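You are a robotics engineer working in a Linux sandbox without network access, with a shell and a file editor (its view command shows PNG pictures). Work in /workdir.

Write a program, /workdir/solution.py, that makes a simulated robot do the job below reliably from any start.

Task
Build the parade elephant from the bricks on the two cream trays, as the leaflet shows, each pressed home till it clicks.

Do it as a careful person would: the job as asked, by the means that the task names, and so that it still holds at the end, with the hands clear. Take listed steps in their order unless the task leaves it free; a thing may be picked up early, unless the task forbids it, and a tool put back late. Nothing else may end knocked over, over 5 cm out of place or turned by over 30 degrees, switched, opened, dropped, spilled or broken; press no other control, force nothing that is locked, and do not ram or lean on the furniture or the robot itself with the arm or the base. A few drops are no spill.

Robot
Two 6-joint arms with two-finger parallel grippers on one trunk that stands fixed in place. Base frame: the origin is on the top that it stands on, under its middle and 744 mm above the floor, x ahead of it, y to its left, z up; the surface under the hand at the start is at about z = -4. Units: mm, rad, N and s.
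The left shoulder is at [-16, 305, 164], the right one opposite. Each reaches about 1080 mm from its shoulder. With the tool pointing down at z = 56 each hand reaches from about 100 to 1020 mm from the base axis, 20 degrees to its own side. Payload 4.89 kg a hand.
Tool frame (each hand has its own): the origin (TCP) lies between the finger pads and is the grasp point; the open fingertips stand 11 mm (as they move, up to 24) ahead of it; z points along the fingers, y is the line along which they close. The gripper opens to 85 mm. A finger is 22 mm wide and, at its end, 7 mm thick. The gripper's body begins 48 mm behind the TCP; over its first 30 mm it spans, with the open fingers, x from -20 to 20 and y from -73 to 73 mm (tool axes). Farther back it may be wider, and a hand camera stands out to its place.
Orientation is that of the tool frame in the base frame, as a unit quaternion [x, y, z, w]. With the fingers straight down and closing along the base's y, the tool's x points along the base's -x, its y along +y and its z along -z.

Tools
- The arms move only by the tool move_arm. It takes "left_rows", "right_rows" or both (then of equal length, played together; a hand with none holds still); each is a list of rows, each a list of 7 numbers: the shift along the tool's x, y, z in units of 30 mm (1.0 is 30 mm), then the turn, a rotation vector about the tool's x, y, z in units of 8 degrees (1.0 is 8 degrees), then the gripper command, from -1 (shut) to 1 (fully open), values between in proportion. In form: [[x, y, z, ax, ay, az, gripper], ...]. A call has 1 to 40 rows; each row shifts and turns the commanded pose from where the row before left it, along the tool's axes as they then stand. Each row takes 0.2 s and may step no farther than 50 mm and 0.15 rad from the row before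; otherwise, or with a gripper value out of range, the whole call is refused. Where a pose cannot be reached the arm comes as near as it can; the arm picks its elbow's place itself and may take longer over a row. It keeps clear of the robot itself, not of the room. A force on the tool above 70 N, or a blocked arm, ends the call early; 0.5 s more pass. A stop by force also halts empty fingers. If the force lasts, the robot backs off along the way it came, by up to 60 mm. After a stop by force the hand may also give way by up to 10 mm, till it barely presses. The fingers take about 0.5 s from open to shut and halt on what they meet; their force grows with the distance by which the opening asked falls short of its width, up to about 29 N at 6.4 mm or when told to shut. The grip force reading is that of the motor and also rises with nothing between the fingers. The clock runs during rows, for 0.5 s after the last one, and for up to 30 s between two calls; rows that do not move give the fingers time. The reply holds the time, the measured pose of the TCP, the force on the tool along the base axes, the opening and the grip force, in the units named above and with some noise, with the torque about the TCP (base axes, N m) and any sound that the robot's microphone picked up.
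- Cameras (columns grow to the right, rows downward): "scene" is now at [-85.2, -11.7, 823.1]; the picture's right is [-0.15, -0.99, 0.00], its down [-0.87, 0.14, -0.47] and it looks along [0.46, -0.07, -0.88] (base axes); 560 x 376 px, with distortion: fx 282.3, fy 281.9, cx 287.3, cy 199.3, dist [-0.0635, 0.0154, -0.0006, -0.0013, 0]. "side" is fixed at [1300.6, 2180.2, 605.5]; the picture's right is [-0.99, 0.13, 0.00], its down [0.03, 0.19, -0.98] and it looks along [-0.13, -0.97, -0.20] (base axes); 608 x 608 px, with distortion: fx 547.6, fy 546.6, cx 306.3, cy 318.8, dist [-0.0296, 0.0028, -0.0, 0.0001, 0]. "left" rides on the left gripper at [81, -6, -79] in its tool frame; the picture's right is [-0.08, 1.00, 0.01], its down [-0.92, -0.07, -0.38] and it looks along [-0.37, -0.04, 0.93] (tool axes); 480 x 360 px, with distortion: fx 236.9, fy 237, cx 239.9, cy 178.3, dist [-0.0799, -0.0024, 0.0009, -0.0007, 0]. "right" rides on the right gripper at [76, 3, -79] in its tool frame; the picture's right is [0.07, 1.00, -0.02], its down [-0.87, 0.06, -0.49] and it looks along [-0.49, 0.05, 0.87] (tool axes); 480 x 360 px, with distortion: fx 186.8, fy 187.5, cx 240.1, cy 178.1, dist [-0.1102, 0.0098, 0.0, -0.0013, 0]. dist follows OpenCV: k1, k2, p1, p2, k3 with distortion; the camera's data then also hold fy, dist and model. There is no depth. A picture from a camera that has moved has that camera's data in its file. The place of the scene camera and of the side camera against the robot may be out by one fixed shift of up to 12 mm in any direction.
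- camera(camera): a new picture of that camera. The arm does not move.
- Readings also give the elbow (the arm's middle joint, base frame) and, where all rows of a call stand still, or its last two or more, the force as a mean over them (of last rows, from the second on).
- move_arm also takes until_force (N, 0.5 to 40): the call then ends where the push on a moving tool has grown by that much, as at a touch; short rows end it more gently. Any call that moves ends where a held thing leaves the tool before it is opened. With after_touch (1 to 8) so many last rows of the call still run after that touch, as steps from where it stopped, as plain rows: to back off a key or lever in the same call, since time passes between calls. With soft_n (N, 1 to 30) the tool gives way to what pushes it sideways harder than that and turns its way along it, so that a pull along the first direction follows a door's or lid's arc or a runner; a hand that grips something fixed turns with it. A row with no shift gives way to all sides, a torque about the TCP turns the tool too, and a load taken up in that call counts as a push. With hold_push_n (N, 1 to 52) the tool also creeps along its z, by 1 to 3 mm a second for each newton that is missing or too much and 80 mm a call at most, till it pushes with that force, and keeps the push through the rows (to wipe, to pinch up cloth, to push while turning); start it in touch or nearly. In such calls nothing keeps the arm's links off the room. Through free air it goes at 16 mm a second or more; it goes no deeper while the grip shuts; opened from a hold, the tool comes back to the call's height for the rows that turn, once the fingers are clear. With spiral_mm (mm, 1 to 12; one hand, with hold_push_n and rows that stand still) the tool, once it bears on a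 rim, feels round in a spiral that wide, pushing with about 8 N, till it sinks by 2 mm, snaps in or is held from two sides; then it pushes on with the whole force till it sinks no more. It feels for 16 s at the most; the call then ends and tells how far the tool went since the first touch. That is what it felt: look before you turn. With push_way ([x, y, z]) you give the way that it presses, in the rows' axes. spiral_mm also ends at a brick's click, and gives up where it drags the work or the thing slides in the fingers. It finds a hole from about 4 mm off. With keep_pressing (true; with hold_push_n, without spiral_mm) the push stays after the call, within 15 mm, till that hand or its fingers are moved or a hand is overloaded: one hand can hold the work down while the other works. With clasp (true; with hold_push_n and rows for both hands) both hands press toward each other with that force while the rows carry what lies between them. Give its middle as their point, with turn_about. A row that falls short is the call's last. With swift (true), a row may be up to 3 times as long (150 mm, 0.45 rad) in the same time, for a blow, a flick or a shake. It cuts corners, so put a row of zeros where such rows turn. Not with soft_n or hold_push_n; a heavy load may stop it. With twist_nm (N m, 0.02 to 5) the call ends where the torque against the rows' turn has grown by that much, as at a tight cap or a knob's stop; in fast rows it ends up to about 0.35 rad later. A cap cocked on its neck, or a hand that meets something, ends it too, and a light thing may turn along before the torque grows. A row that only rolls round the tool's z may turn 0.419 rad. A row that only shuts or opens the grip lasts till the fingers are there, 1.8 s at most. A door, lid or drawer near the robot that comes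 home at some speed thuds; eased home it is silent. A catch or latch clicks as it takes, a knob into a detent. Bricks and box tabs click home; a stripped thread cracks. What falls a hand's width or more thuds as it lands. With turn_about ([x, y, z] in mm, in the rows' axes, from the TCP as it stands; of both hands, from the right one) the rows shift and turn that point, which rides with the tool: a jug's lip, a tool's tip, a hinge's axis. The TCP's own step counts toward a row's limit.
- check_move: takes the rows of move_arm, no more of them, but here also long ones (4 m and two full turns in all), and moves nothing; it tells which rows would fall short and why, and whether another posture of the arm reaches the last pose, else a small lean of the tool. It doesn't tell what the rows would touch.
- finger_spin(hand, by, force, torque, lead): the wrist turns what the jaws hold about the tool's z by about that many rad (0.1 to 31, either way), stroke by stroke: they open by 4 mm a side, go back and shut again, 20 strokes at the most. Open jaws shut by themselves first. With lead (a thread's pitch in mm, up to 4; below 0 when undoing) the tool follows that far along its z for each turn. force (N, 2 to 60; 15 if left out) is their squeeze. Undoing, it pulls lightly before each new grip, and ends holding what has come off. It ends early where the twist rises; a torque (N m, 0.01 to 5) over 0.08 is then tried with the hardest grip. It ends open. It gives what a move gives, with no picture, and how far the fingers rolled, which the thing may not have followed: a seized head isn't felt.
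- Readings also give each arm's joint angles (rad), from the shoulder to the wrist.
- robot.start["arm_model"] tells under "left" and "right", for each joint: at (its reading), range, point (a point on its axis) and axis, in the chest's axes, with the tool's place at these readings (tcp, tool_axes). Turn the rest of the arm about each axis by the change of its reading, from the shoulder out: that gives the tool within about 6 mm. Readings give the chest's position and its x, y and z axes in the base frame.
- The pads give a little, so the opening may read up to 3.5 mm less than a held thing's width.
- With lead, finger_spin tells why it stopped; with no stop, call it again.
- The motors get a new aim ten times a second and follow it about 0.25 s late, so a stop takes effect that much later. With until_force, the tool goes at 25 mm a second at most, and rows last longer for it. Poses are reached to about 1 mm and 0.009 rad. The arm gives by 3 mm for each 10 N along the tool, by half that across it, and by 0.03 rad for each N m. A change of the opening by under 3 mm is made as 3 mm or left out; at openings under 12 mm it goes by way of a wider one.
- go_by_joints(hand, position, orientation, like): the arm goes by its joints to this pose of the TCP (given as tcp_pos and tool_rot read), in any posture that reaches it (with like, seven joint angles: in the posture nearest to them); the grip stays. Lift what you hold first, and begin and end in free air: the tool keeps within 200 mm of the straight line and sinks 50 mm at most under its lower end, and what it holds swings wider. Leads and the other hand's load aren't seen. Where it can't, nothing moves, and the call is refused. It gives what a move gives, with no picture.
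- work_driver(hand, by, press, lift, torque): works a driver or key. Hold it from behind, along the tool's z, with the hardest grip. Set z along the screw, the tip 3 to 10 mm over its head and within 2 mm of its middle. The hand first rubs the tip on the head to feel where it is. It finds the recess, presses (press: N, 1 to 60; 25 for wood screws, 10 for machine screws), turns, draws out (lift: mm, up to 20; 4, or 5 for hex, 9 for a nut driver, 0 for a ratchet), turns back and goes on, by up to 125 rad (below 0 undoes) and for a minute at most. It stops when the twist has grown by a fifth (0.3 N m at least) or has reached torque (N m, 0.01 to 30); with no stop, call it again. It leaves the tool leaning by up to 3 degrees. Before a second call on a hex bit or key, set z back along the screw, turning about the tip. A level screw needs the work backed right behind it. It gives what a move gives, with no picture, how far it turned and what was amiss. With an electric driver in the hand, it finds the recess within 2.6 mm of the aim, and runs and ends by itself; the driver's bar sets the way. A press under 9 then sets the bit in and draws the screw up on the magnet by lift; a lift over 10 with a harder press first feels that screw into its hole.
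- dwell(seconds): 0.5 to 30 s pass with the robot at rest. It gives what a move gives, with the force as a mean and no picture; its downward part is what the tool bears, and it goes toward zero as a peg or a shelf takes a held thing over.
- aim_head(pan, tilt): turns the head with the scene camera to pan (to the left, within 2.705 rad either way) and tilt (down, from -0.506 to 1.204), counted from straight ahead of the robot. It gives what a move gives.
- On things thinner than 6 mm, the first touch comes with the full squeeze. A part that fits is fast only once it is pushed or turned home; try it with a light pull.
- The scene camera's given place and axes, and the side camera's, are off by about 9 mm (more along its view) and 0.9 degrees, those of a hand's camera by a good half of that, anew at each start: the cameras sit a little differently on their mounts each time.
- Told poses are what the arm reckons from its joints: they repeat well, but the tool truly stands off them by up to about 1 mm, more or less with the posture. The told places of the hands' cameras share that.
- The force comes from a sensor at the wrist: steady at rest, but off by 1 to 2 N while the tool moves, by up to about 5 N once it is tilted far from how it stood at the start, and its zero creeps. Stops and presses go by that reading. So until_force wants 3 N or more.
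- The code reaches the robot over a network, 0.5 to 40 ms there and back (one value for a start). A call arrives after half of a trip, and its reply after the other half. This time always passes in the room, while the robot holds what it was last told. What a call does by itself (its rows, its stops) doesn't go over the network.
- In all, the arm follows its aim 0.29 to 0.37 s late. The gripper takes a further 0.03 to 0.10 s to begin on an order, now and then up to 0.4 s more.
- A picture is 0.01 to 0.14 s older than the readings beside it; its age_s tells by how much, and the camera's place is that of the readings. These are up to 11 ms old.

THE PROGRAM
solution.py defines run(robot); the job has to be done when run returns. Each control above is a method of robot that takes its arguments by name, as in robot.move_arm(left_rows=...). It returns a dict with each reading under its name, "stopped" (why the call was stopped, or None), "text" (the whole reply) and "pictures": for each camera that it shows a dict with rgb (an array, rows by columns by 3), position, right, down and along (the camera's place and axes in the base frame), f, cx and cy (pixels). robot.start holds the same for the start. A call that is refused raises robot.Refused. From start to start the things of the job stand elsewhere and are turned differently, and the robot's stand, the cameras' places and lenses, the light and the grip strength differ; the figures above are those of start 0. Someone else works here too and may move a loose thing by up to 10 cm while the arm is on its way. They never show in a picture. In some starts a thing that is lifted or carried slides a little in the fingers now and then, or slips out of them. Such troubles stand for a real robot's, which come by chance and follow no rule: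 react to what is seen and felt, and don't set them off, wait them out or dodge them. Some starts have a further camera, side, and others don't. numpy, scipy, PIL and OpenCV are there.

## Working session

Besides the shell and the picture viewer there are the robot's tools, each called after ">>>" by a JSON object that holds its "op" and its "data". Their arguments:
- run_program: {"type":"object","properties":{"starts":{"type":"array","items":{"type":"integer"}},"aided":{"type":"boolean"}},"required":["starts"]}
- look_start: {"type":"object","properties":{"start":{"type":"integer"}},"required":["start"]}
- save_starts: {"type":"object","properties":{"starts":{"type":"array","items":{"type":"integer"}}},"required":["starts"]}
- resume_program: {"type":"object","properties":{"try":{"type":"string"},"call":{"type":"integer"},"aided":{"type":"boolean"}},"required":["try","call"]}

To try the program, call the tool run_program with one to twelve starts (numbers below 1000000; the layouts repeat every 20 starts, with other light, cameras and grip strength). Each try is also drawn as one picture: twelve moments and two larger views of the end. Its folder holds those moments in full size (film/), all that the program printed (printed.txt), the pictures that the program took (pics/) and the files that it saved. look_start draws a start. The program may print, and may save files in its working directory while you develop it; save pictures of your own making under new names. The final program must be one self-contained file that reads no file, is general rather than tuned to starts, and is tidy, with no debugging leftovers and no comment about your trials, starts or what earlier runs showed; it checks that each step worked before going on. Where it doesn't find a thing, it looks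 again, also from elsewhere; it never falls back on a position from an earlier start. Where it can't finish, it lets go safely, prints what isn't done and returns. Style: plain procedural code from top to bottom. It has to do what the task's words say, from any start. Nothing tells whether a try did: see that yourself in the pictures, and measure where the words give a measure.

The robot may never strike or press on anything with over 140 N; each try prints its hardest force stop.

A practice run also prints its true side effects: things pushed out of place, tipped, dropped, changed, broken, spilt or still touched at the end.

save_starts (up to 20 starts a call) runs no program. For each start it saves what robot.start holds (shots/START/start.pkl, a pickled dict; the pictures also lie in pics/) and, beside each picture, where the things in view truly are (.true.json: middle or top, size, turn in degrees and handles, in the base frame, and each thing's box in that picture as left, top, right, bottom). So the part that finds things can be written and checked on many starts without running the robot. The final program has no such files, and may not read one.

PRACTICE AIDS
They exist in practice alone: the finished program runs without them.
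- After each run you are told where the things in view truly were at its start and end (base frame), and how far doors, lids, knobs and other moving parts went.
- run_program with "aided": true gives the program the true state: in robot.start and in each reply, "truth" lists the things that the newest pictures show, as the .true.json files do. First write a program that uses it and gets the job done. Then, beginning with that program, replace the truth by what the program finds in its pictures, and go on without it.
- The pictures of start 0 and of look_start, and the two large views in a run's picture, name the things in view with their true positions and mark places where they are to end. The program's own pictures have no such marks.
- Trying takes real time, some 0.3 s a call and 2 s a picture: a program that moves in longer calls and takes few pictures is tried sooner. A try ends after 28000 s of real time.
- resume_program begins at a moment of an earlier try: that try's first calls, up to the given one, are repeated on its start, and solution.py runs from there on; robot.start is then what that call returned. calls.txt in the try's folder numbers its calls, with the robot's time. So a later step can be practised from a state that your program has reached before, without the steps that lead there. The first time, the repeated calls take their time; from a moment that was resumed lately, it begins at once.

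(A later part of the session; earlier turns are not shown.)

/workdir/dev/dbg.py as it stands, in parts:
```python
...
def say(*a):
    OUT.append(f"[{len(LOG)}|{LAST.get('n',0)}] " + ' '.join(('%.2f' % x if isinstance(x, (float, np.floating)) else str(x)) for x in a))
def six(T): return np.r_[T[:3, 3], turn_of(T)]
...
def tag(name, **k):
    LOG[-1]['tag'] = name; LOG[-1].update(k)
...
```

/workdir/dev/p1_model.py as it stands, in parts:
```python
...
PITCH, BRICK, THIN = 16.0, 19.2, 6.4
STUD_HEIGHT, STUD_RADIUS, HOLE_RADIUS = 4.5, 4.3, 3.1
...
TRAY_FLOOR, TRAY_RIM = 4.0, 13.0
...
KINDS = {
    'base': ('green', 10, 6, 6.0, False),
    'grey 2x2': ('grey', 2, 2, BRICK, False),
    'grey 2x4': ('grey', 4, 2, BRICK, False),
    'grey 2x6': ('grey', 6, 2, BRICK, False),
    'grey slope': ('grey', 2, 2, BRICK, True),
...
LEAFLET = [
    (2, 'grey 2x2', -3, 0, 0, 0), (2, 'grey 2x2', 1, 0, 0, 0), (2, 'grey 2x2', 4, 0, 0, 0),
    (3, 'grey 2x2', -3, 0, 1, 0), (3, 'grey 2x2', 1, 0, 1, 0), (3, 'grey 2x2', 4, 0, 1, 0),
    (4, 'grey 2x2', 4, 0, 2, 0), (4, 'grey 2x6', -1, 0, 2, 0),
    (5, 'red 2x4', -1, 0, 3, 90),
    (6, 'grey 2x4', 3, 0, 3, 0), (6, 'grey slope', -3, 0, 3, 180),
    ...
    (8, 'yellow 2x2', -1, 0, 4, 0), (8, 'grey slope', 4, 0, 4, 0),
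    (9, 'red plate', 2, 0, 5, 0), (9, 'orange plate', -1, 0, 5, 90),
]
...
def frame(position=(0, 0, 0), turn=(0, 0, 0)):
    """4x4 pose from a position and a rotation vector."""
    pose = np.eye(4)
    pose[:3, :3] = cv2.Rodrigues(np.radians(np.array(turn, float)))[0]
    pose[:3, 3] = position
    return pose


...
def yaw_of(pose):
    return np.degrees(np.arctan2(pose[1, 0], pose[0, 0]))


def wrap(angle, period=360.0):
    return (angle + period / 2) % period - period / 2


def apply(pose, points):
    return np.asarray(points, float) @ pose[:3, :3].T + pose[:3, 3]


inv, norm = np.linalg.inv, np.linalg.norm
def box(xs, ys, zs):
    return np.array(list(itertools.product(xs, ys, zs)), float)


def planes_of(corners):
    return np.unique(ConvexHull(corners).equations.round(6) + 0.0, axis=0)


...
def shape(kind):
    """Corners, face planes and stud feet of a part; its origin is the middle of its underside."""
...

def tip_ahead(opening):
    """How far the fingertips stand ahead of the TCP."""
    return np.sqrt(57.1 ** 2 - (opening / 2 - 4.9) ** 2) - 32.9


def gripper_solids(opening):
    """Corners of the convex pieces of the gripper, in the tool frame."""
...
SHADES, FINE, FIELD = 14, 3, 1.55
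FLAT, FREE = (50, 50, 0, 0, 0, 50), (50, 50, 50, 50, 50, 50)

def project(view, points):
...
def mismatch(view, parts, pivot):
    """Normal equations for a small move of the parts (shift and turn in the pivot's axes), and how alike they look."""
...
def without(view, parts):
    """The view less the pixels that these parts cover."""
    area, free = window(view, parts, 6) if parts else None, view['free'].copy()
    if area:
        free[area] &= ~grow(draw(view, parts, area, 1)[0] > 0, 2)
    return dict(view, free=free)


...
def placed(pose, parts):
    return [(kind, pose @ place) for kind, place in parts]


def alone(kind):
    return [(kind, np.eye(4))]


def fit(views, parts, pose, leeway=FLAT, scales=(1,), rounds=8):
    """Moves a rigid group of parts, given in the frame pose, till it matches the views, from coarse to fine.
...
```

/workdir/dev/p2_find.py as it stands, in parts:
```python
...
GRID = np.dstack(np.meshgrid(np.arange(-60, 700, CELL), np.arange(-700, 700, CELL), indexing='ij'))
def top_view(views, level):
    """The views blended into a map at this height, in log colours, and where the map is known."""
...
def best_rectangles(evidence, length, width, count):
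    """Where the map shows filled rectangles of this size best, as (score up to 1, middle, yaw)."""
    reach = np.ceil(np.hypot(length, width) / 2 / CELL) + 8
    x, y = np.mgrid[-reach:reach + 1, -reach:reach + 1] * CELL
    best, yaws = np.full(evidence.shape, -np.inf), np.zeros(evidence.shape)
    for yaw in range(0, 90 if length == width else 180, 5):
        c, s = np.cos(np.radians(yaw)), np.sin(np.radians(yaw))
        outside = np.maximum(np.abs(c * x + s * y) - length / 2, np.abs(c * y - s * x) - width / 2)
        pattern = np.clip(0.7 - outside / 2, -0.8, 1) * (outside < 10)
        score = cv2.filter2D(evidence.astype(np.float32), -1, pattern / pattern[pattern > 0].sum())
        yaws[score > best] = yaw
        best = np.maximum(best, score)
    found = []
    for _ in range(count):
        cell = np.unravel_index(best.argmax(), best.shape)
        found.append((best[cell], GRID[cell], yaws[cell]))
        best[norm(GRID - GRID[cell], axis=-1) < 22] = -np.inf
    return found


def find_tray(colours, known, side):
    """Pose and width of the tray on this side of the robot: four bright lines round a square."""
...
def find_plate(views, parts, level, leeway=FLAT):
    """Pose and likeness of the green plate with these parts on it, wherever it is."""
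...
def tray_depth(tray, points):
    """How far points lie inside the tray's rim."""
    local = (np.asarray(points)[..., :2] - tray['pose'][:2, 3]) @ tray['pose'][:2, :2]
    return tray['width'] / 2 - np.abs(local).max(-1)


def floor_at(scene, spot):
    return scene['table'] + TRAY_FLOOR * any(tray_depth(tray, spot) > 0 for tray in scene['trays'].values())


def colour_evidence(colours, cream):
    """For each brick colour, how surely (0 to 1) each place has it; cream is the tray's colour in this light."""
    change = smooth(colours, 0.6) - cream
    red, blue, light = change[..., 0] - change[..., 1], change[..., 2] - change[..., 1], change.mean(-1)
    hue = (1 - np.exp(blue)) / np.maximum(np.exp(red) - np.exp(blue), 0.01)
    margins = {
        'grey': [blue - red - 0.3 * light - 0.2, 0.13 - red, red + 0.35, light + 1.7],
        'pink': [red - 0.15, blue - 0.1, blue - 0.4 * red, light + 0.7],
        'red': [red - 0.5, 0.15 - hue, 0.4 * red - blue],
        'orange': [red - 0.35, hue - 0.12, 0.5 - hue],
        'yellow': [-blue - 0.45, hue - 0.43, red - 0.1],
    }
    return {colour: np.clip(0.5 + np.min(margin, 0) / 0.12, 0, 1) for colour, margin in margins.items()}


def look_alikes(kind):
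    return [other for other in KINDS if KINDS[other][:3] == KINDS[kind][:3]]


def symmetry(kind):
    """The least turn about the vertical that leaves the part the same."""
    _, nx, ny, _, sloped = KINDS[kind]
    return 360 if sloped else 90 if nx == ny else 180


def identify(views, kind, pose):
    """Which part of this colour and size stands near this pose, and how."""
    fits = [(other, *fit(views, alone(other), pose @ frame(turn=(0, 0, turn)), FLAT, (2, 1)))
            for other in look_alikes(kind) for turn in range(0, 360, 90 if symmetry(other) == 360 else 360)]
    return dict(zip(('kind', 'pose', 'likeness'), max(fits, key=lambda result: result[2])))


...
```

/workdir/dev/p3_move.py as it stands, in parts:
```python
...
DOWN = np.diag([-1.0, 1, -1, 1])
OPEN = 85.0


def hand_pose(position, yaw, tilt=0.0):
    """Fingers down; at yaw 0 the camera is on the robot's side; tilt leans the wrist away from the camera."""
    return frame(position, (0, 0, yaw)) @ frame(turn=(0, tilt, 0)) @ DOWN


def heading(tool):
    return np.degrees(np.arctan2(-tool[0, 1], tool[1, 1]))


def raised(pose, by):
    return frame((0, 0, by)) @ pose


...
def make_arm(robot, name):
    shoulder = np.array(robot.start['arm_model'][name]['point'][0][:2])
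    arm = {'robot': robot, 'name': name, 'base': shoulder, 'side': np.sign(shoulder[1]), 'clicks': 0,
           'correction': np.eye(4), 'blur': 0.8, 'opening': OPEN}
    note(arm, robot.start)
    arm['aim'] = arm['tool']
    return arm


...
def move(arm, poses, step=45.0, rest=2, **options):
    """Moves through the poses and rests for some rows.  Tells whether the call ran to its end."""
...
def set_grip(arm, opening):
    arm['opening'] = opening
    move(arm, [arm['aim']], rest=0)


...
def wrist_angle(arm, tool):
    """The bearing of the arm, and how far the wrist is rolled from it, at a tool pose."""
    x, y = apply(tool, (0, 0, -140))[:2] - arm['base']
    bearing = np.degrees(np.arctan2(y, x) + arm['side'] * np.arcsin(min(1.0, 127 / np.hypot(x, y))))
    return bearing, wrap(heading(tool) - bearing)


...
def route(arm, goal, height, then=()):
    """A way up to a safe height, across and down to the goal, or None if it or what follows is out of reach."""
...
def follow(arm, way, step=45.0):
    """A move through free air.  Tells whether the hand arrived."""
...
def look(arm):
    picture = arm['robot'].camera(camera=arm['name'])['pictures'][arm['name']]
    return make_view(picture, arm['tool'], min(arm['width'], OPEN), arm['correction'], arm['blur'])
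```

View /tmp/a.png

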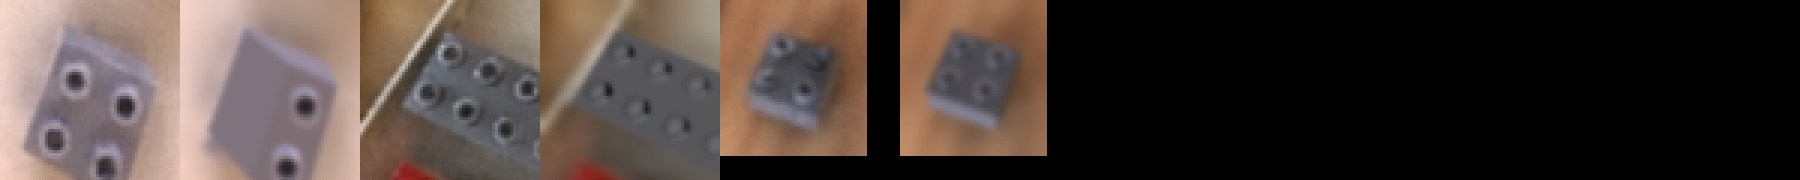

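```bash
cd /workdir/dev && python3 - <<'E'
s=open('p2_find.py').read()
s=s[:s.index('def identify')]+'''def identify(views, kinds, pose):
    """Which of these kinds stands near this pose, and how."""
    best = {'kind': kinds[0], 'pose': pose, 'likeness': 0.0}
    for number, shift in enumerate([(0, 0), (0, 0), (3, 3), (-3, -3), (3, -3), (-3, 3)]):
        start = best['pose'] @ frame((*shift, 0))
        for kind in kinds:
            for turn in range(0, 360, 90 if symmetry(kind) == 360 else 360):
                found, likeness = fit(views, alone(kind), start @ frame(turn=(0, 0, turn)), FLAT, (1,) if number else (2, 1))
                if likeness > best['likeness']:
                    best = {'kind': kind, 'pose': found, 'likeness': likeness}
        if number and best['likeness'] > 0.75:
            break
    return best


def cells_near(points, margin):
    """The map cells within a margin of the points' outline."""
    edges = ConvexHull(np.asarray(points)[:, :2]).equations
    return (GRID @ edges[:, :2].T + edges[:, 2]).max(-1) < margin


def corners_of(part):
    return apply(part['pose'], shape(part['kind'])[0])


def find_parts(scene, evidence, wanted):
    """The likeliest places of the wanted parts, by colour and size; the large ones are sought first."""
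    parts, left = [], np.ones(GRID.shape[:2])
    for kind in sorted({look_alikes(kind)[0] for kind in wanted}, key=lambda kind: (-KINDS[kind][1], kind)):
        colour, nx, ny = KINDS[kind][:3]
        count = sum(other in look_alikes(kind) for other in wanted)
        for score, spot, yaw in best_rectangles(evidence[colour] * left, nx * PITCH + 2, ny * PITCH + 2, count):
            if score > 0.3:
                parts.append({'kind': kind, 'pose': frame((*spot, floor_at(scene, spot)), (0, 0, yaw)), 'likeness': 0.0})
                left[cells_near(corners_of(parts[-1]), 4)] = 0
    return parts
'''
s=s.replace("[-blue - 0.45,","[-blue - 0.6,").replace("< 22] = -np.inf","< 26] = -np.inf")
open('p2_find.py','w').write(s)
s=open('p1_model.py').read()
s=s.replace("(9, 'red plate', 2, 0, 5, 0), (9, 'orange plate', -1, 0, 5, 90),","(9, 'orange plate', -1, 0, 5, 90), (9, 'red plate', 2, 0, 5, 0),")
open('p1_model.py','w').write(s)
E
cat > p4_job.py <<'E'


def press(arm, depth, force, step=1.0):
    """Goes down till the push has grown by this force.  Tells whether it did."""
    return not move(arm, [raised(arm['aim'], -depth)], max(step, depth / 39), 0, until_force=force)


# ---------------------------------------------------------------- getting to know the table

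# TCP x, y (toward the arm's side), yaw, tilt
SURVEY = [(380, 80, 0, 15), (200, 170, -20, 30), (250, 300, 0, 30), (380, 370, 0, 15), (440, 240, 0, 5)]
# yaw from the arm's bearing, height, tilt, how far the TCP stands beyond the plate's middle
CALIBRATION = [(0, 180, 0, 30), (-120, 100, 0, 45), (-40, 70, 15, 55), (40, 150, 0, 40), (120, 90, 0, 45)]
ALIKE = 0.6


def safe_height(scene):
    """A height of the TCP at which the fingers and what they hold pass over everything."""
    return scene['table'] + 70 + max(place[2, 3] for _, place in scene['built'])


def go(scene, arm, goal):
    return follow(arm, route(arm, goal, safe_height(scene)))


def park(arm):
    spot = hand_pose((400, arm['side'] * 500, 320), 0)
    if norm(arm['aim'] - spot) > 10 and not follow(arm, route(arm, spot, 320)):
        arm['robot'].go_by_joints(hand=arm['name'], position=spot[:3, 3].tolist(), orientation=[0, 1, 0, 0])
        arm['aim'] = spot
        follow(arm, [spot])


def take_turn(scene, arm):
    """Clears the other arm away; heights are from now on those that this arm has felt."""
    for other in scene['arms']:
        if other is not arm:
            park(other)
    scene['table'] = arm.get('table', scene['table'])


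def survey_pose(arm, number):
    """The poses that overlook an arm's side; each further round of them stands a little elsewhere."""
    x, y, yaw, tilt = SURVEY[number % len(SURVEY)]
    shift = (0, 35, -35)[number // len(SURVEY) % 3]
    return hand_pose((x + abs(shift) / 2, arm['side'] * y + shift, 240), arm['side'] * yaw + shift / 3, tilt)


def seek_plate(scene, arm, leeway=FLAT):
    """Finds the plate from above, trying one outlook after the other."""
    for number in (0, 5, 10, 1, 4, 6):
        if go(scene, arm, survey_pose(arm, number)):
            pose, likeness = find_plate([beside_held(arm, look(arm))], scene['built'], scene['table'], leeway)
            say('seek plate', six(pose), likeness)
            if likeness > ALIKE:
                scene['plate'] = frame((*pose[:2, 3], scene['table']), (0, 0, yaw_of(pose)))
                return
    raise RuntimeError('the base plate is not to be seen')


def solve_mount(sightings, level=None):
    """The camera's correction and the plate's pose that explain all sightings, and the error left in pixels."""
    studs = shape('base')[2][::7]
    first = sightings[0][1]

    def errors(x):
        terms = [x[:3] / 30, x[3:6] / 3, [0 if level is None else 10 * (x[8] - level)]]
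        for view, seen in sightings:
            plate = frame(x[6:9], (0, 0, x[9] + 180 * round((yaw_of(seen) - yaw_of(first)) / 180)))
            corrected = dict(view, pose=view['told'] @ frame(x[:3], x[3:6]))
            terms.append((project(corrected, apply(plate, studs)) - project(view, apply(seen, studs))).ravel())
        return np.concatenate(terms)

    result = least_squares(errors, np.r_[np.zeros(6), first[:3, 3], yaw_of(first)])
    x = result.x
    return frame(x[:3], x[3:6]), frame(x[6:9], (0, 0, x[9])), np.sqrt(np.mean(result.fun ** 2))


def calibrate(scene, arm):
    """Learns how the hand's camera sits and blurs from views of the plate, and the table's height by touch."""
    take_turn(scene, arm)
    for _ in range(4):
        arm['opening'] = OPEN
        seek_plate(scene, arm, LEVEL)
        middle = scene['plate'][:3, 3]
        bearing = wrist_angle(arm, hand_pose(middle, 0))[0]
        sightings = []
        for yaw, height, tilt, beyond in CALIBRATION:
            spot = apply(frame(middle, (0, 0, bearing + yaw)), (beyond, 0, height))
            if go(scene, arm, hand_pose(spot, bearing + yaw, tilt)):
                view = look(arm)
                pose = find_plate([view], scene['built'], scene['table'], LEVEL)[0]
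                arm['blur'] = view['blur'] = max((0.5, 0.65, 0.8, 1.0, 1.2), key=lambda blur: mismatch(
                    dict(view, blur=blur), [('base', pose)], pose)[2])
                pose, likeness = fit([view], scene['built'], pose, FREE)
                if likeness > ALIKE:
                    sightings.append((view, pose))
        if len(sightings) < 3:
            continue
        _, plate, error = solve_mount(sightings)
        say('calib', len(sightings), error, six(plate))
        arm['opening'] = 32
        if error > 0.6 or not go(scene, arm, hand_pose(plate[:3, 3] + (0, 0, 48), bearing + wrap(yaw_of(plate) + 45 - bearing, 90))):
            continue
        touched = press(arm, 22, 4, 1.5)
        level = arm['tool'][2, 3] - tip_ahead(arm['width']) - KINDS['base'][3] - STUD_HEIGHT
        follow(arm, [raised(arm['aim'], 50)])
        if touched and abs(level - plate[2, 3]) < 7:
            arm['correction'], scene['plate'], _ = solve_mount(sightings, level)
            arm['table'] = scene['table'] = level
            say('calibrated', six(arm['correction']), level, arm['blur'])
            return
    raise RuntimeError(f"the {arm['name']} camera could not be calibrated")


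def survey(scene):
    """Maps the trays and the parts that are not yet built in."""
    evidence = {}
    for arm in reversed(scene['arms']):
        take_turn(scene, arm)
        arm['opening'] = OPEN
        first = scene['surveys'] * len(SURVEY)
        views = [look(arm) for number in range(first, first + len(SURVEY)) if go(scene, arm, survey_pose(arm, number))]
        if not views:
            raise RuntimeError(f"the {arm['name']} arm cannot overlook its tray")
        pose, likeness = find_plate(views[:1], scene['built'], scene['table'])
        if likeness > ALIKE:
            scene['plate'] = pose
        views = [without(view, placed(scene['plate'], scene['built'][1:])) for view in views]
        colours, known = top_view(views, scene['table'] + TRAY_RIM)
        tray = scene['trays'][arm['name']] = find_tray(colours, known, arm['side'])
        arm['cream'] = np.median(colours[known & (tray_depth(tray, GRID) > 10)], 0)
        evidence[arm['name']] = {colour: sure * known for colour, sure in colour_evidence(colours, arm['cream']).items()}
    corners = [apply(tray['pose'], box((-0.5, 0.5), (-0.5, 0.5), [0]) * tray['width']) for tray in scene['trays'].values()]
    area = cells_near(np.vstack(corners + [box([30], (-300, 300), [0])]), 20 + 20 * min(scene['surveys'], 4))
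    for arm in scene['arms']:
        area &= np.abs(GRID - arm['base']).max(-1) > ARM_FOOT
    area &= norm(GRID, axis=-1) > POST
    for spot in scene['false spots']:
        area &= norm(GRID - spot, axis=-1) > 20
    on_left = GRID[..., 1] > scene['plate'][1, 3]
    evidence = {colour: np.where(on_left, evidence['left'][colour], sure) * area for colour, sure in evidence['right'].items()}
    scene['loose'] = find_parts(scene, evidence, [entry[1] for entry in LEAFLET[len(scene['built']) - 1:]])
    scene['surveys'] += 1
    say('SURVEY', [(p['kind'], p['pose'][:2, 3].round().tolist()) for p in scene['loose']])


def inspect(scene, arm, part):
    """Looks at a part and its neighbours from close by.  Tells whether it is there."""
    spot = part['pose'][:2, 3]
    arm['opening'] = OPEN
    outward = np.degrees(np.arctan2(*(spot - arm['base'])[::-1]))
    looks = 0
    for yaw, beyond, height, tilt in [(0, 35, 85, 0), (outward, 55, 80, 15), (outward, 80, 95, 30), (outward - 20, 100, 110, 40)]:
        over = apply(frame((*spot, scene['table']), (0, 0, yaw)), (beyond, 0, height))
        if norm(over[:2] - scene['plate'][:2, 3]) < 170:
            over[2] = max(over[2], safe_height(scene) - 20)
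        if looks == 2 or not go(scene, arm, hand_pose(over, yaw, tilt)):
            continue
        view, looks = look(arm), looks + 1
        for other in scene['loose']:
            if other is part or (not other['likeness'] and norm(other['pose'][:2, 3] - spot) < 80):
                pose = raised(other['pose'], floor_at(scene, other['pose'][:2, 3]) - other['pose'][2, 3])
                found = identify([view], look_alikes(other['kind']), pose)
                say('inspect' if other is part else '  beside', found['kind'], six(found['pose'])[[0, 1, 5]], found['likeness'])
                if found['likeness'] > ALIKE:
                    other.update(found)
                else:
                    other['likeness'] = 0.0
        tag('inspect', part=dict(part))
        if part['likeness']:
            return True
    return False


# ---------------------------------------------------------------- taking parts


def along_edges(corners):
    """Points along the lines between all pairs of corners."""
    pairs = np.array(list(itertools.combinations(corners, 2)))
    return np.vstack([np.linspace(a, b, int(norm(b - a) / 2.5) + 2) for a, b in pairs])


def with_studs(kind):
    """Corners of the hull round a part and its studs."""
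    corners, _, studs = shape(kind)
    low, high = studs[0] - STUD_RADIUS, studs[-1] + STUD_RADIUS
    return np.vstack([corners, box((low[0], high[0]), (low[1], high[1]), [studs[0, 2] + STUD_HEIGHT])])


def obstacles(scene, ignored=None):
    """Points on everything that stands on the table."""
    parts = [(part['kind'], part['pose']) for part in scene['loose'] if part is not ignored]
    points = [apply(pose, along_edges(with_studs(kind))) for kind, pose in parts + placed(scene['plate'], scene['built'])]
    for tray in scene['trays'].values():
        half = tray['width'] / 2
        side = box(np.arange(-half, half, 2), (half - 2, half + 2), scene['table'] + np.array([TRAY_FLOOR + 3, TRAY_RIM]))
        points += [apply(tray['pose'] @ frame(turn=(0, 0, turn)), side) for turn in range(0, 360, 90)]
    return np.vstack(points)


def room_round(solids, pose, points):
    """The least distance of the points from these solids, given by their planes in the frame pose."""
    local = apply(inv(pose), points[norm(points[:, :2] - pose[:2, 3], axis=1) < 60 + points[:, 2]])
    return min((local @ planes[:, :3].T + planes[:, 3]).max(1).min(initial=50) for planes in solids)


@functools.cache
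def hand_planes(opening):
    return [planes_of(solid) for solid in gripper_solids(opening) + [CAMERA_BOX, WRIST_BOX]]


def grasps_of(scene, arm, part):
    """The ways to take a part with room for the fingers, the best first."""
    kind, pose = part['kind'], part['pose']
    _, nx, ny, height, sloped = KINDS[kind]
    points = obstacles(scene, part)
    points = points[norm(points[:, :2] - pose[:2, 3], axis=1) < 120 + points[:, 2]]
    grasps = []
    for turn in range(0, 360, 90):
        length, width = (ny * PITCH, nx * PITCH) if turn % 180 else (nx * PITCH, ny * PITCH)
        yaw = wrap(yaw_of(pose) + turn)
        if width > 70 or (abs(yaw) > 110 and pose[0, 3] > 280):
            continue
        shifts = {0, -4, 4, 8 - length / 2, length / 2 - 8, 16 - length / 2, length / 2 - 16}
        depths = (1.2,) if height < 10 or (sloped and turn % 180) else (6.5, 10.5)
        for shift, depth, gap, (tilt, roll) in itertools.product(shifts, depths, (5, 2.5), LEANS):
            lift = depth + 11 * abs(np.sin(np.radians(tilt))) + (width / 2 + 12) * abs(np.sin(np.radians(roll)))
            tool = (pose @ frame((0, 0, lift), (0, 0, turn)) @ frame((shift - 5 * np.sin(np.radians(tilt)), 0, 0), (roll, 0, 0))
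                    @ hand_pose((0, 0, 0), 0, tilt) @ frame((0, 0, -tip_ahead(width))))
            if norm(apply(tool, (0, 0, -140))[:2] - arm['base']) < 170:
                continue
            room = room_round(hand_planes(width + 2 * gap), tool, points)
            direct = not (tilt or roll) and abs(shift) <= 4 - 4 * sloped and (turn % 180 == 0 or symmetry(kind) == 90)
            cost = (8 * (not direct) + abs(shift) / 4 + (depth > 10) + 2 * (gap < 5) + (abs(tilt) + 5 * abs(roll)) / 10
                    + 6 * (sloped and turn % 180 > 0) + abs(yaw) / 180 + 2 * max(0, 3 - room))
            if room > 0.8:
                grasps.append({'tool': tool, 'opening': width + 2 * gap, 'width': width, 'direct': direct, 'cost': cost,
                               'turn': turn if symmetry(kind) == 90 else 0, 'dbg': (turn, shift, depth, gap, tilt, roll, round(room, 1))})
    return sorted(grasps, key=lambda grasp: grasp['cost'])


def take(scene, arm, part):
    """Takes the part in the best way that the arm reaches.  Gives that grasp, or None if there is none."""
    for grasp in grasps_of(scene, arm, part)[:150]:
        way = route(arm, raised(grasp['tool'], 25), safe_height(scene), [grasp['tool']])
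        if way:
            break
    else:
        return None
    say('grasp', grasp['dbg'], grasp['direct'])
    arm['opening'] = grasp['opening']
    if follow(arm, way):
        pose, likeness = fit([look(arm)], alone(part['kind']), part['pose'])
        tag('pre')
        say('  pre', six(inv(part['pose']) @ pose), likeness)
        if likeness > 0.45 and norm(pose[:2, 3] - part['pose'][:2, 3]) < 3 and not press(arm, 25, 5, 3):
            move(arm, [arm['aim']], rest=0)
            set_grip(arm, 0)
            arm['load'] = {'kind': part['kind'], 'width': grasp['width'],
                           'pose': inv(arm['tool']) @ part['pose'] @ frame(turn=(0, 0, grasp['turn']))}
            say('  gripped', arm['width'], six(inv(grasp['tool']) @ arm['tool']))
            if not still_held(arm):
                set_grip(arm, grasp['opening'])
        else:
            say('  NOT TAKEN', six(inv(grasp['tool']) @ arm['tool']))
    follow(arm, [raised(arm['aim'], 40)], 15)
    part['likeness'] = 0.0
    if still_held(arm):
        scene['loose'] = [other for other in scene['loose'] if other is not part]
    return grasp


def still_held(arm):
    if arm['load'] and not -3.5 < arm['width'] - arm['load']['width'] < 1.5:
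        say('LOST', arm['width'])
        arm['load'] = None
    return arm['load'] is not None


def beside_held(arm, view):
    return without(view, [(arm['load']['kind'], view['tool'] @ arm['load']['pose'])]) if arm['load'] else view


def measure_held(arm, view):
    """Measures how the part sits in the fingers now.  Tells whether that worked."""
    load = arm['load']
    middle = frame(apply(load['pose'], (0, 0, KINDS[load['kind']][3] / 2)))
    parts = [(load['kind'], inv(middle) @ load['pose'])]
    best, likeness = None, 0.0
    for number, (x, z, pitch) in enumerate(SLIPS):
        result = fit([view], parts, view['tool'] @ middle @ frame((x, 0, z), (0, pitch, 0)), (5, 5, 5, 0.1, 5, 1), (2, 1) if number else (1,))
        if result[1] > likeness:
            best, likeness = result
        if likeness > 0.7:
            break
    say('  held', number, six(inv(view['tool'] @ middle) @ best), likeness)
    if likeness > 0.5:
        load['pose'] = inv(view['tool']) @ best @ parts[0][1]
    return likeness > 0.5


def let_go(arm, gap=4):
    set_grip(arm, min(arm['width'] + 2 * gap, OPEN))
    arm['load'] = None
    follow(arm, [raised(arm['aim'], 35)], 15)


def set_down(scene, arm):
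    """Stands the held part upright on a free spot of a tray, where it is easy to take."""
    kind = arm['load']['kind']
    follow(arm, [raised(arm['aim'], 20)])
    measure_held(arm, look(arm))
    tag('carry')
    if not still_held(arm):
        return
    points = obstacles(scene)
    tray = scene['trays'][arm['name']]
    spots = GRID[::5, ::5][(tray_depth(tray, GRID[::5, ::5]) > 25) & (norm(GRID[::5, ::5] - arm['base'], axis=-1) > 275)]
    spots = sorted(spots, key=lambda spot: -norm(points[:, :2] - spot, axis=1).min())
    options = []
    for spot, yaw in itertools.product(spots[:30], range(0, 360, 20)):
        pose = frame((*spot, floor_at(scene, spot)), (0, 0, yaw))
        tool = pose @ inv(arm['load']['pose'])
        again = pose @ hand_pose((0, 0, 24), 0)
        room = min(room_round([planes_of(with_studs(kind))], pose, points), room_round(hand_planes(42), again, points),
                   room_round(hand_planes(arm['load']['width'] + 8), tool, points))
        if abs(heading(tool)) < 70:
            options.append((abs(heading(tool)) / 30 - min(room, 12), pose, tool))
    for cost, pose, tool in sorted(options, key=lambda option: option[0])[:40]:
        if follow(arm, route(arm, raised(tool, 30), safe_height(scene), [tool])):
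            say('set down', six(pose), cost)
            follow(arm, [raised(tool, 8)], 10)
            press(arm, 14, 3)
            let_go(arm)
            scene['loose'].append({'kind': kind, 'pose': pose, 'likeness': ALIKE})
            return
    raise RuntimeError(f'there is no room to put the {kind} down')


def fetch(scene, kind):
    """Gets a part of this kind into a hand, held so that it can be built in, and gives that arm."""
    for _ in range(25):
        parts = [part for part in scene['loose'] if part['kind'] == kind or (part['kind'] in look_alikes(kind) and not part['likeness'])]
        if not parts:
            survey(scene)
            continue
        part = min(parts, key=lambda part: part.get('tries', 0) - (part['likeness'] > 0) / 2 - part['pose'][0, 3] / 2000)
        part['tries'] = part.get('tries', 0) + 1
        arm = min(scene['arms'], key=lambda arm: norm(part['pose'][:2, 3] - scene['trays'][arm['name']]['pose'][:2, 3]))
        take_turn(scene, arm)
        if not inspect(scene, arm, part):
            scene['false spots'].append(part['pose'][:2, 3])
            survey(scene)
        elif part['kind'] == kind:
            grasp = take(scene, arm, part)
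            if grasp is None:
                say('NO GRASP')
            elif arm['load'] and grasp['direct']:
                return arm
            elif arm['load']:
                set_down(scene, arm)
    raise RuntimeError(f'no {kind} could be taken')


# ---------------------------------------------------------------- building


def track_plate(scene, arm, view):
    """Measures the plate with what is built on it.  Gives how far it lay from where it was thought to be."""
    before = raised(scene['plate'], scene['table'] - scene['plate'][2, 3])
    view = beside_held(arm, view)
    scene['plate'], likeness = fit([view], scene['built'], before, FLAT, (4, 2, 1))
    say('  plate', six(inv(before) @ scene['plate'])[[0, 1, 5]], likeness)
    if likeness < 0.55:
        seek_plate(scene, arm)
        return np.inf
    return norm(apply(scene['plate'], shape('base')[0]) - apply(before, shape('base')[0]), axis=1).max()


def away_from_neighbours(scene, kind, place):
    """A small shift, in the plate's axes, that keeps a part off the walls beside its place on its way down."""
    own = apply(place, shape(kind)[0])
    shift = np.zeros(3)
    for other, pose in scene['built']:
        corners = apply(pose, shape(other)[0])
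        gaps = np.maximum(corners.min(0) - own.max(0), own.min(0) - corners.max(0))[:2]
        if abs(pose[2, 3] - place[2, 3]) < 1 and gaps.max() < 1:
            shift[gaps.argmax()] = 2 * np.sign((place - pose)[gaps.argmax(), 3])
    return frame(shift)


def seat(scene, arm, place):
    """Sets the held part on its place and presses it.  Tells whether it clicked."""
    kind = arm['load']['kind']
    places = [place @ frame(turn=(0, 0, turn)) for turn in (0, 180)[:1 + (symmetry(kind) < 360)]]
    place = min(places, key=lambda place: abs(wrist_angle(arm, scene['plate'] @ place @ inv(arm['load']['pose']))[1]))
    aside = away_from_neighbours(scene, kind, place)

    def over(height, shift=np.eye(4)):
        return raised(scene['plate'] @ shift @ place @ inv(arm['load']['pose']), height)

    def err():
        return six(inv(scene['plate'] @ place) @ arm['tool'] @ arm['load']['pose'])

    for attempt in range(6):
        if not go(scene, arm, over(40)):
            raise RuntimeError('the place is out of reach')
        if not still_held(arm):
            return False
        view = look(arm)
        tag('hover', load=dict(arm['load']), P=scene['plate'], built=list(scene['built']), place=place, table=scene['table'])
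        if not measure_held(arm, view) or track_plate(scene, arm, view) > 6:
            continue
        follow(arm, [over(30, aside), over(10, aside)], 10)
        view = look(arm)
        tag('near', load=dict(arm['load']), P=scene['plate'], built=list(scene['built']), place=place, table=scene['table'])
        if not measure_held(arm, view) or track_plate(scene, arm, view) > 3:
            continue
        follow(arm, [over(12), over(6.5)], 3)
        e0 = err()
        clicks = arm['clicks']
        stopped = press(arm, 22, 24)
        say('  PRESS', kind, attempt, 'above', e0, 'after', err(), stopped, arm['clicks'] - clicks)
        view = look(arm)
        tag('pressed', load=dict(arm['load']), P=scene['plate'], built=list(scene['built']), place=place, table=scene['table'])
        measure_held(arm, view)
        track_plate(scene, arm, view)
        say('  seen after', err())
        if arm['clicks'] > clicks:
            let_go(arm)
            return True
    raise RuntimeError('no click')


def run(robot):
    scene = {'arms': [make_arm(robot, 'left'), make_arm(robot, 'right')], 'table': 0.0, 'built': alone('base'),
             'trays': {}, 'surveys': 0, 'false spots': []}
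    for arm in scene['arms']:
        park(arm)
    for arm in scene['arms']:
        calibrate(scene, arm)
    survey(scene)
    for step, kind, x, y, layer, turn in LEAFLET:
        say('=====', step, kind, x, y, layer)
        place = frame((x * PITCH, y * PITCH, KINDS['base'][3] + layer * BRICK), (0, 0, turn))
        for _ in range(4):
            if seat(scene, fetch(scene, kind), place):
                break
        scene['built'].append((kind, place))
    for arm in scene['arms']:
        park(arm)
E
python3 - <<'E'
s=open('/workdir/dev/p1_model.py').read()
s=s.replace("FLAT, FREE = (50, 50, 0, 0, 0, 50), ","FLAT, LEVEL, FREE = (50, 50, 0, 0, 0, 50), (50, 50, 50, 1, 1, 50), ")
s=s.replace("def tip_ahead(","""CAMERA_BOX, WRIST_BOX = box((30, 105), (-25, 25), (-115, -65)), box((-60, 60), (-60, 60), (-300, -130))


def tip_ahead(""")
open('/workdir/dev/p1_model.py','w').write(s)
s=open('/workdir/dev/p3_move.py').read()
s=s.replace("'opening': OPEN}","'opening': OPEN, 'load': None}").replace("OPEN = 85.0\n","OPEN = 85.0\nARM_FOOT, POST = 100.0, 52.0\n")
open('/workdir/dev/p3_move.py','w').write(s)
s=open('/workdir/dev/p4_job.py').read()
s=s.replace("- taking parts\n","""- taking parts

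# how the hand may lean at a grasp: about the line along which it closes, and across that line
LEANS = [(0, 0), (15, 0), (30, 0), (45, 0), (-15, 0), (-25, 0), (30, 12), (30, -12), (45, 12), (45, -12)]
# where to seek a part that has slid in the fingers: along the tool's x and z, and turned about its y
SLIPS = [(0, 0, 0), (0, 0, 0), (0, 4, 0), (0, -4, 0), (4, 0, 0), (-4, 0, 0), (0, 8, 0), (0, 3, 12), (0, 3, -12)]
""")
open('/workdir/dev/p4_job.py','w').write(s)
E
cat > mk.sh <<'E'
#!/bin/sh
cd /workdir; cat dev/p1_model.py dev/p2_find.py dev/p3_move.py dev/p4_job.py dev/dbg.py > solution.py; python3 -c "import solution"
E
chmod +x mk.sh; ./mk.sh
```

```text
(no output)
```

>>> {"op": "run_program", "data": {"starts": [4], "aided": true}}

```text
start 4: the program ran to its end; ended at 246 s after 171 calls; force stops 0; side effects: elephant is still touched; picture: runs/010_start4/film.png
truly, at the start (base frame, mm): green base plate middle [380.0, 28.0, 2.0], turned 27.0 degrees; grey two-by-two brick middle [401.0, -209.0, 12.0], turned 87.0 degrees; grey two-by-two brick middle [430.0, -131.0, 12.0], turned 33.0 degrees; grey two-by-two brick middle [472.0, 357.0, 12.0], turned 142.0 degrees; grey two-by-two brick middle [456.0, 309.0, 12.0], turned 156.0 degrees; grey two-by-two brick middle [306.0, 402.0, 12.0], turned -106.0 degrees; grey two-by-two brick middle [280.0, -186.0, 12.0], turned -108.0 degrees; grey two-by-six brick middle [368.0, -131.0, 12.0], turned 92.0 degrees; grey two-by-two brick middle [197.0, 162.0, 8.0], turned -87.0 degrees; red two-by-four brick middle [319.0, -127.0, 12.0], turned -90.0 degrees; grey two-by-two sloped brick middle [393.0, 239.0, 12.0], turned 62.0 degrees; grey two-by-four brick middle [456.0, 214.0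, 12.0], turned -93.0 degrees; pink two-by-two sloped brick middle [262.0, -309.0, 12.0], turned -177.0 degrees; pink two-by-two sloped brick middle [421.0, 391.0, 12.0], turned 79.0 degrees; grey two-by-two sloped brick middle [346.0, 301.0, 12.0], turned -24.0 degrees; yellow two-by-two brick middle [253.0, -139.0, 12.0], turned 11.0 degrees
truly, at the end (base frame, mm): green base plate middle [156.0, -173.0, 242.0], turned 32.0 degrees; grey two-by-two brick middle [210.0, -140.0, 223.0], turned 32.0 degrees; grey two-by-two brick middle [125.0, -192.0, 276.0], turned 122.0 degrees; grey two-by-two brick middle [173.0, -163.0, 246.0], turned -148.0 degrees; grey two-by-two brick middle [306.0, 402.0, 12.0], turned -106.0 degrees; grey two-by-two brick middle [280.0, -186.0, 12.0], turned -108.0 degrees; grey two-by-six brick middle [368.0, -131.0, 12.0], turned 92.0 degrees; grey two-by-two brick middle [197.0, 162.0, 8.0], turned -87.0 degrees; red two-by-four brick middle [319.0, -127.0, 12.0], turned -90.0 degrees; grey two-by-two sloped brick middle [393.0, 239.0, 12.0], turned 62.0 degrees; grey two-by-four brick middle [456.0, 214.0, 12.0], turned -93.0 degrees; pink two-by-two sloped brick middle [262.0, -309.0, 12.0], turned -177.0 degrees; pink two-by-two sloped brick middle [421.0, 391.0, 12.0], turned 79.0 degrees; grey two-by-two sloped brick middle [346.0, 301.0, 12.0], turned -24.0 degrees; yellow two-by-two brick middle [253.0, -139.0, 12.0], turned 11.0 degrees; orange two-by-four building plate middle [407.0, -302.0, 6.0], turned -47.0 degrees
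bot))
         ~~~~^^^^^^^^^^^^
  File "solution.py", line 1058, in run
    if seat(scene, fetch(scene, kind), place):
       ~~~~^^^^^^^^^^^^^^^^^^^^^^^^^^^^^^^^^^
  File "solution.py", line 1023, in seat
    if not measure_held(arm, view) or track_plate(scene, arm, view) > 6:
                                      ~~~~~~~~~~~^^^^^^^^^^^^^^^^^^
  File "solution.py", line 986, in track_plate
    seek_plate(scene, arm)
    ~~~~~~~~~~^^^^^^^^^^^^
  File "solution.py", line 662, in seek_plate
    raise RuntimeError('the base plate is not to be seen')
RuntimeError: the base plate is not to be seen
```

```bash
cd /workdir && cat runs/010_start4/out.txt | cut -c1-200 | head -150
```

```text
[1|7] seek plate [375.05  23.14  -7.06   0.86   1.16  27.34] 0.89
[6|22] calib 5 0.10 [378.57  28.    -5.26   0.     0.    26.49]
[6|26] calibrated [ 0.91  2.92 -1.75 -0.26  0.53  0.92] -3.51 0.80
[7|31] seek plate [381.97  32.83  -9.94  -2.27  -1.02  27.58] 0.91
[12|46] calib 5 0.11 [378.9   27.79  -4.94   0.     0.    27.43]
[12|50] calibrated [-4.34 -1.95 -5.7  -0.04 -0.01  0.28] -3.17 0.80
[22|82] SURVEY [('grey 2x6', [366.0, -126.0]), ('grey 2x4', [456.0, 214.0]), ('orange plate', [406.0, -302.0]), ('red 2x4', [318.0, -126.0]), ('grey 2x2', [280.0, -182.0]), ('grey 2x2', [402.0, -206.0
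[22|82] ===== 2 grey 2x2 -3 0 0
[23|85] inspect grey 2x2 [471.   356.3   50.54] 0.86
[23|85]   beside grey 2x2 [454.66 308.15  65.92] 0.85
[23|85]   beside pink slope [420.73 392.23  77.82] 0.86
[23|86] grasp (0, 0, 6.5, 5, 0, 0, np.float64(7.0)) True
[24|88]   pre [-0.07 -0.34 -0.   -0.   -0.    0.12] 0.86
[24|91]   gripped 31.60 [ 0.11 -0.34  0.3   0.05 -0.1  -0.03]
[25|95]   held 0 [-0.12 -0.53  0.07 -0.01 -0.67  0.22] 0.71
[25|95]   plate [ 0.77 -0.13  0.17] 0.87
[26|97]   held 8 [ 0.87  0.15 -0.81  0.05 -0.25  0.24] 0.69
[26|97]   plate [-0.14 -0.27 -0.01] 0.81
[26|99]   PRESS grey 2x2 0 above [ 0.12 -0.04  6.35  0.1   0.1  -0.09] after [ 0.09 -0.46  5.25  0.08 -0.01 -0.09] True 0
[27|100]   held 8 [-0.33 -0.08 -0.11  0.06 -0.53 -0.2 ] 0.64
[27|100]   plate [-0.05 -0.1   0.01] 0.74
[27|100]   seen after [ 0.56 -0.44  5.35  0.02 -0.55  0.09]
[28|103]   held 0 [-0.83 -0.33  0.96 -0.01  0.83 -0.11] 0.70
[28|103]   plate [ 0.26 -0.07  0.01] 0.86
[29|105]   held 8 [ 0.6   0.31 -0.96 -0.   -0.6   0.17] 0.68
[29|105]   plate [0.05 0.08 0.  ] 0.81
[29|107] HEARD click
[29|107]   PRESS grey 2x2 1 above [ 0.65  0.47  7.05  0.19 -0.12  0.01] after [ 0.38 -0.61  1.35 -0.08 -0.29  0.02] True 1
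[30|108]   held 8 [-0.13 -0.29  0.18 -0.    0.14 -0.  ] 0.62
[30|108]   plate [ 0.87 -1.   -0.17] 0.65
[30|108]   seen after [-0.39 -0.04  1.17 -0.08 -0.15  0.19]
[30|109] HEARD pop
[30|110] ===== 2 grey 2x2 1 0 0
[31|113] inspect grey 2x2 [454.99 308.21  65.81] 0.87
[31|114] grasp (270, 0, 6.5, 5, 0, 0, np.float64(20.7)) True
[32|116]   pre [-0.35 -0.31 -0.    0.    0.    0.2 ] 0.88
[32|119]   gripped 31.60 [-0.88  0.49  0.1   0.02  0.11  0.15]
[33|123]   held 0 [-0.55  0.33 -0.45  0.02 -0.87  0.6 ] 0.83
[33|123]   plate [-0.02  0.97  0.05] 0.82
[34|125]   held 0 [ 0.25 -0.18 -0.28  0.    0.06 -0.18] 0.70
[34|125]   plate [-0.37 -0.27  0.  ] 0.82
[34|127] HEARD click
[34|127]   PRESS grey 2x2 0 above [ 0.12 -0.48  6.14 -0.13  0.05  0.01] after [ 0.22 -0.93  1.14  0.05 -0.23  0.01] True 1
[35|128]   held 8 [ 0.24  0.2  -0.23  0.    0.12  0.16] 0.68
[35|128]   plate [ 0.19 -0.59 -0.16] 0.80
[35|128]   seen after [-0.23 -0.1   1.37  0.04 -0.1   0.01]
[35|130] ===== 2 grey 2x2 4 0 0
[36|135]   beside grey 2x6 [ 371.25 -122.94   93.18] 0.34
[36|135] inspect grey 2x2 [ 429.28 -131.04   32.46] 0.87
[36|136] grasp (0, 0, 6.5, 5, 0, 0, np.float64(15.9)) True
[37|138]   pre [ 0.2   0.25 -0.    0.   -0.    0.23] 0.87
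[37|141]   gripped 31.60 [-1.1  -0.17 -0.06  0.03 -0.11  0.42]
[38|145]   held 0 [-0.71  0.4   0.86  0.02 -2.46  0.49] 0.82
[38|145]   plate [0.53 0.2  0.72] 0.85
[39|147]   held 0 [ 0.04 -0.13 -0.21 -0.    0.36 -0.25] 0.83
[39|147]   plate [ 0.14 -0.09 -0.  ] 0.82
[39|149]   PRESS grey 2x2 0 above [-0.37 -0.41  7.28 -0.23 -0.05  0.15] after [ 0.36  0.16  0.37 -0.06 -0.32  0.15] True 0
[40|150]   held 0 [ 0.24 -0.21  0.19 -0.02  1.09  0.04] 0.82
[40|150]   plate [-0.54 -0.16  0.19] 0.78
[40|150]   seen after [ 0.47 -0.09  0.19 -0.04  0.77 -0.08]
[41|153]   held 0 [ 0.03 -0.04 -0.1  -0.01 -0.19 -0.04] 0.85
[41|153]   plate [-0.14  0.34 -0.29] 0.06
[42|156] seek plate [112.21  18.48  -3.17   0.     0.   176.49] 0.55
[43|159] seek plate [ 114.14   -2.08   -3.17   -0.     -0.   -172.05] 0.53
[44|162] seek plate [150.16  35.49  -3.17   0.     0.   164.41] 0.53
[45|165] seek plate [ -22.74 -386.35   -3.17   -0.     -0.   -152.27] 0.37
[46|168] seek plate [ 343.33 -299.59   -3.17    0.     -0.    -87.51] 0.47
[47|171] seek plate [ -26.46 -451.37   -3.17    0.     -0.   -142.99] 0.54
[47|171] Traceback (most recent call last):
  File "solution.py", line 1093, in run
    try: _run(Spy(robot))
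         ~~~~^^^^^^^^^^^^
  File "solution.py", line 1058, in run
    if seat(scene, fetch(scene, kind), place):
       ~~~~^^^^^^^^^^^^^^^^^^^^^^^^^^^^^^^^^^
  File "solution.py", line 1023, in seat
    if not measure_held(arm, view) or track_plate(scene, arm, view) > 6:
                                      ~~~~~~~~~~~^^^^^^^^^^^^^^^^^^
  File "solution.py", line 986, in track_plate
    seek_plate(scene, arm)
    ~~~~~~~~~~^^^^^^^^^^^^
  File "solution.py", line 662, in seek_plate
    raise RuntimeError('the base plate is not to be seen')
RuntimeError: the base plate is not to be seen

[47|171] END time 246.20 cpu 39.24
```

```bash
cd /workdir && wc -l dev/p*.py; ls runs/010_start4; sed -n '105,111p;148,151p' runs/010_start4/calls.txt | cut -c1-400; python3 - <<'E'
import pickle
L=pickle.load(open('/workdir/runs/010_start4/log.pkl','rb'))
for i in (24,25,26,27,28,29,30,32,34,37,38,39,40):
    r=L[i]; h=r['cam']
    print(i,r['tag'],r['read'][h+'_tcp_pos'],r['read'][h+'_contact_force'],[(t['name'][:5],t['centre'],t['foot_top_z'],t['tilt']) for t in r['truth'] if abs(t['centre'][1]-28)<60])
print(L[29]['read']['stopped'])
print([t for r in L for t in r['truth'] if 'building' in t['name']][:1],set(t['name'] for r in L for t in r['truth']))
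E
```

```text
  336 dev/p1_model.py
  141 dev/p2_find.py
  127 dev/p3_move.py
  458 dev/p4_job.py
 1062 total
calls.txt
film
film.png
log.pkl
out.txt
pics
printed.txt
solution.py
105 154.1 s camera
106 156.6 s move_arm
107 160.3 s move_arm
108 160.3 s camera
109 162.4 s move_arm
110 164.1 s move_arm
111 164.1 s check_move
148 219.2 s move_arm
149 223.3 s move_arm
150 223.3 s camera
151 223.8 s check_move
24 hover [335.4, 5.6, 71.7] [0.4, -0.5, -0.3] [('green', [380.0, 28.0, 2.0], [-4.0, 7.0], 0), ('grey ', [336.0, 6.0, 54.0], [42.0, 66.0], 0)]
25 near [336.6, 5.7, 41.7] [0.9, -0.4, -0.3] [('green', [380.0, 28.0, 2.0], [-4.0, 7.0], 0), ('grey ', [337.0, 6.0, 24.0], [12.0, 36.0], 1)]
26 pressed [337.4, 5.6, 36.3] [0.8, -0.5, 1.1] [('green', [380.0, 28.0, 2.0], [-4.0, 7.0], 0), ('grey ', [338.0, 6.0, 19.0], [7.0, 31.0], 1)]
27 hover [336.8, 5.8, 70.5] [0.0, -0.6, -0.6] [('green', [380.0, 28.0, 2.0], [-4.0, 7.0], 0), ('grey ', [338.0, 6.0, 53.0], [41.0, 65.0], 1)]
28 near [336.2, 5.4, 41.6] [0.1, -0.2, -0.1] [('green', [380.0, 28.0, 2.0], [-4.0, 7.0], 0), ('grey ', [337.0, 6.0, 24.0], [12.0, 36.0], 1)]
29 pressed [337.4, 5.5, 32.3] [-0.1, -0.3, 0.9] [('green', [381.0, 27.0, 2.0], [-4.0, 7.0], 0), ('grey ', [338.0, 6.0, 15.0], [3.0, 27.0], 1)]
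30 inspect [490.0, 308.2, 81.3] [-0.1, -0.5, 0.0] [('green', [381.0, 27.0, 2.0], [-4.0, 7.0], 0), ('grey ', [338.0, 6.0, 15.0], [3.0, 27.0], 1)]
32 hover [395.7, 34.5, 71.9] [0.1, -0.6, 0.0] [('green', [381.0, 27.0, 2.0], [-4.0, 7.0], 0), ('grey ', [338.0, 6.0, 15.0], [3.0, 27.0], 1), ('grey ', [396.0, 35.0, 54.0], [42.0, 66.0], 0)]
34 pressed [395.5, 34.0, 32.4] [0.5, -0.7, 1.7] [('green', [382.0, 27.0, 2.0], [-4.0, 7.0], 0), ('grey ', [339.0, 5.0, 15.0], [3.0, 27.0], 1), ('grey ', [396.0, 34.0, 15.0], [3.0, 27.0], 1)]
37 hover [438.8, 55.3, 72.3] [0.5, 0.2, 0.4] [('green', [382.0, 27.0, 2.0], [-4.0, 7.0], 0), ('grey ', [438.0, 55.0, 54.0], [42.0, 66.0], 0), ('grey ', [339.0, 5.0, 15.0], [3.0, 27.0], 1), ('grey ', [396.0, 34.0, 15.0], [3.0, 26.0], 1)]
38 near [439.3, 56.2, 43.5] [0.3, 0.1, 0.7] [('green', [382.0, 27.0, 2.0], [-4.0, 7.0], 0), ('grey ', [438.0, 56.0, 25.0], [13.0, 37.0], 2), ('grey ', [339.0, 5.0, 15.0], [3.0, 27.0], 1), ('grey ', [396.0, 34.0, 15.0], [3.0, 26.0], 1)]
39 pressed [439.4, 56.4, 33.5] [0.9, 0.6, 1.1] [('green', [381.0, 27.0, 2.0], [-4.0, 7.0], 0), ('grey ', [439.0, 56.0, 15.0], [3.0, 27.0], 2), ('grey ', [339.0, 5.0, 15.0], [3.0, 27.0], 1), ('grey ', [396.0, 34.0, 15.0], [3.0, 26.0], 1)]
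40 hover [438.5, 56.3, 73.4] [0.3, 0.0, -0.7] [('green', [381.0, 27.0, 40.0], [34.0, 47.0], 1), ('grey ', [438.0, 56.0, 55.0], [43.0, 67.0], 1), ('grey ', [338.0, 5.0, 53.0], [41.0, 64.0], 0), ('grey ', [395.0, 34.0, 54.0], [42.0, 65.0], 0)]
stopped in row 16 (left hand): the force on the tool changed by as much as was asked; the commanded pose now lies on the row's line, as far along as the tool got
[] {'pink two-by-two sloped brick', 'grey two-by-two brick', 'green base plate', 'red two-by-four brick', 'grey two-by-two sloped brick', 'grey two-by-six brick', 'grey two-by-four brick', 'yellow two-by-two brick'}
```

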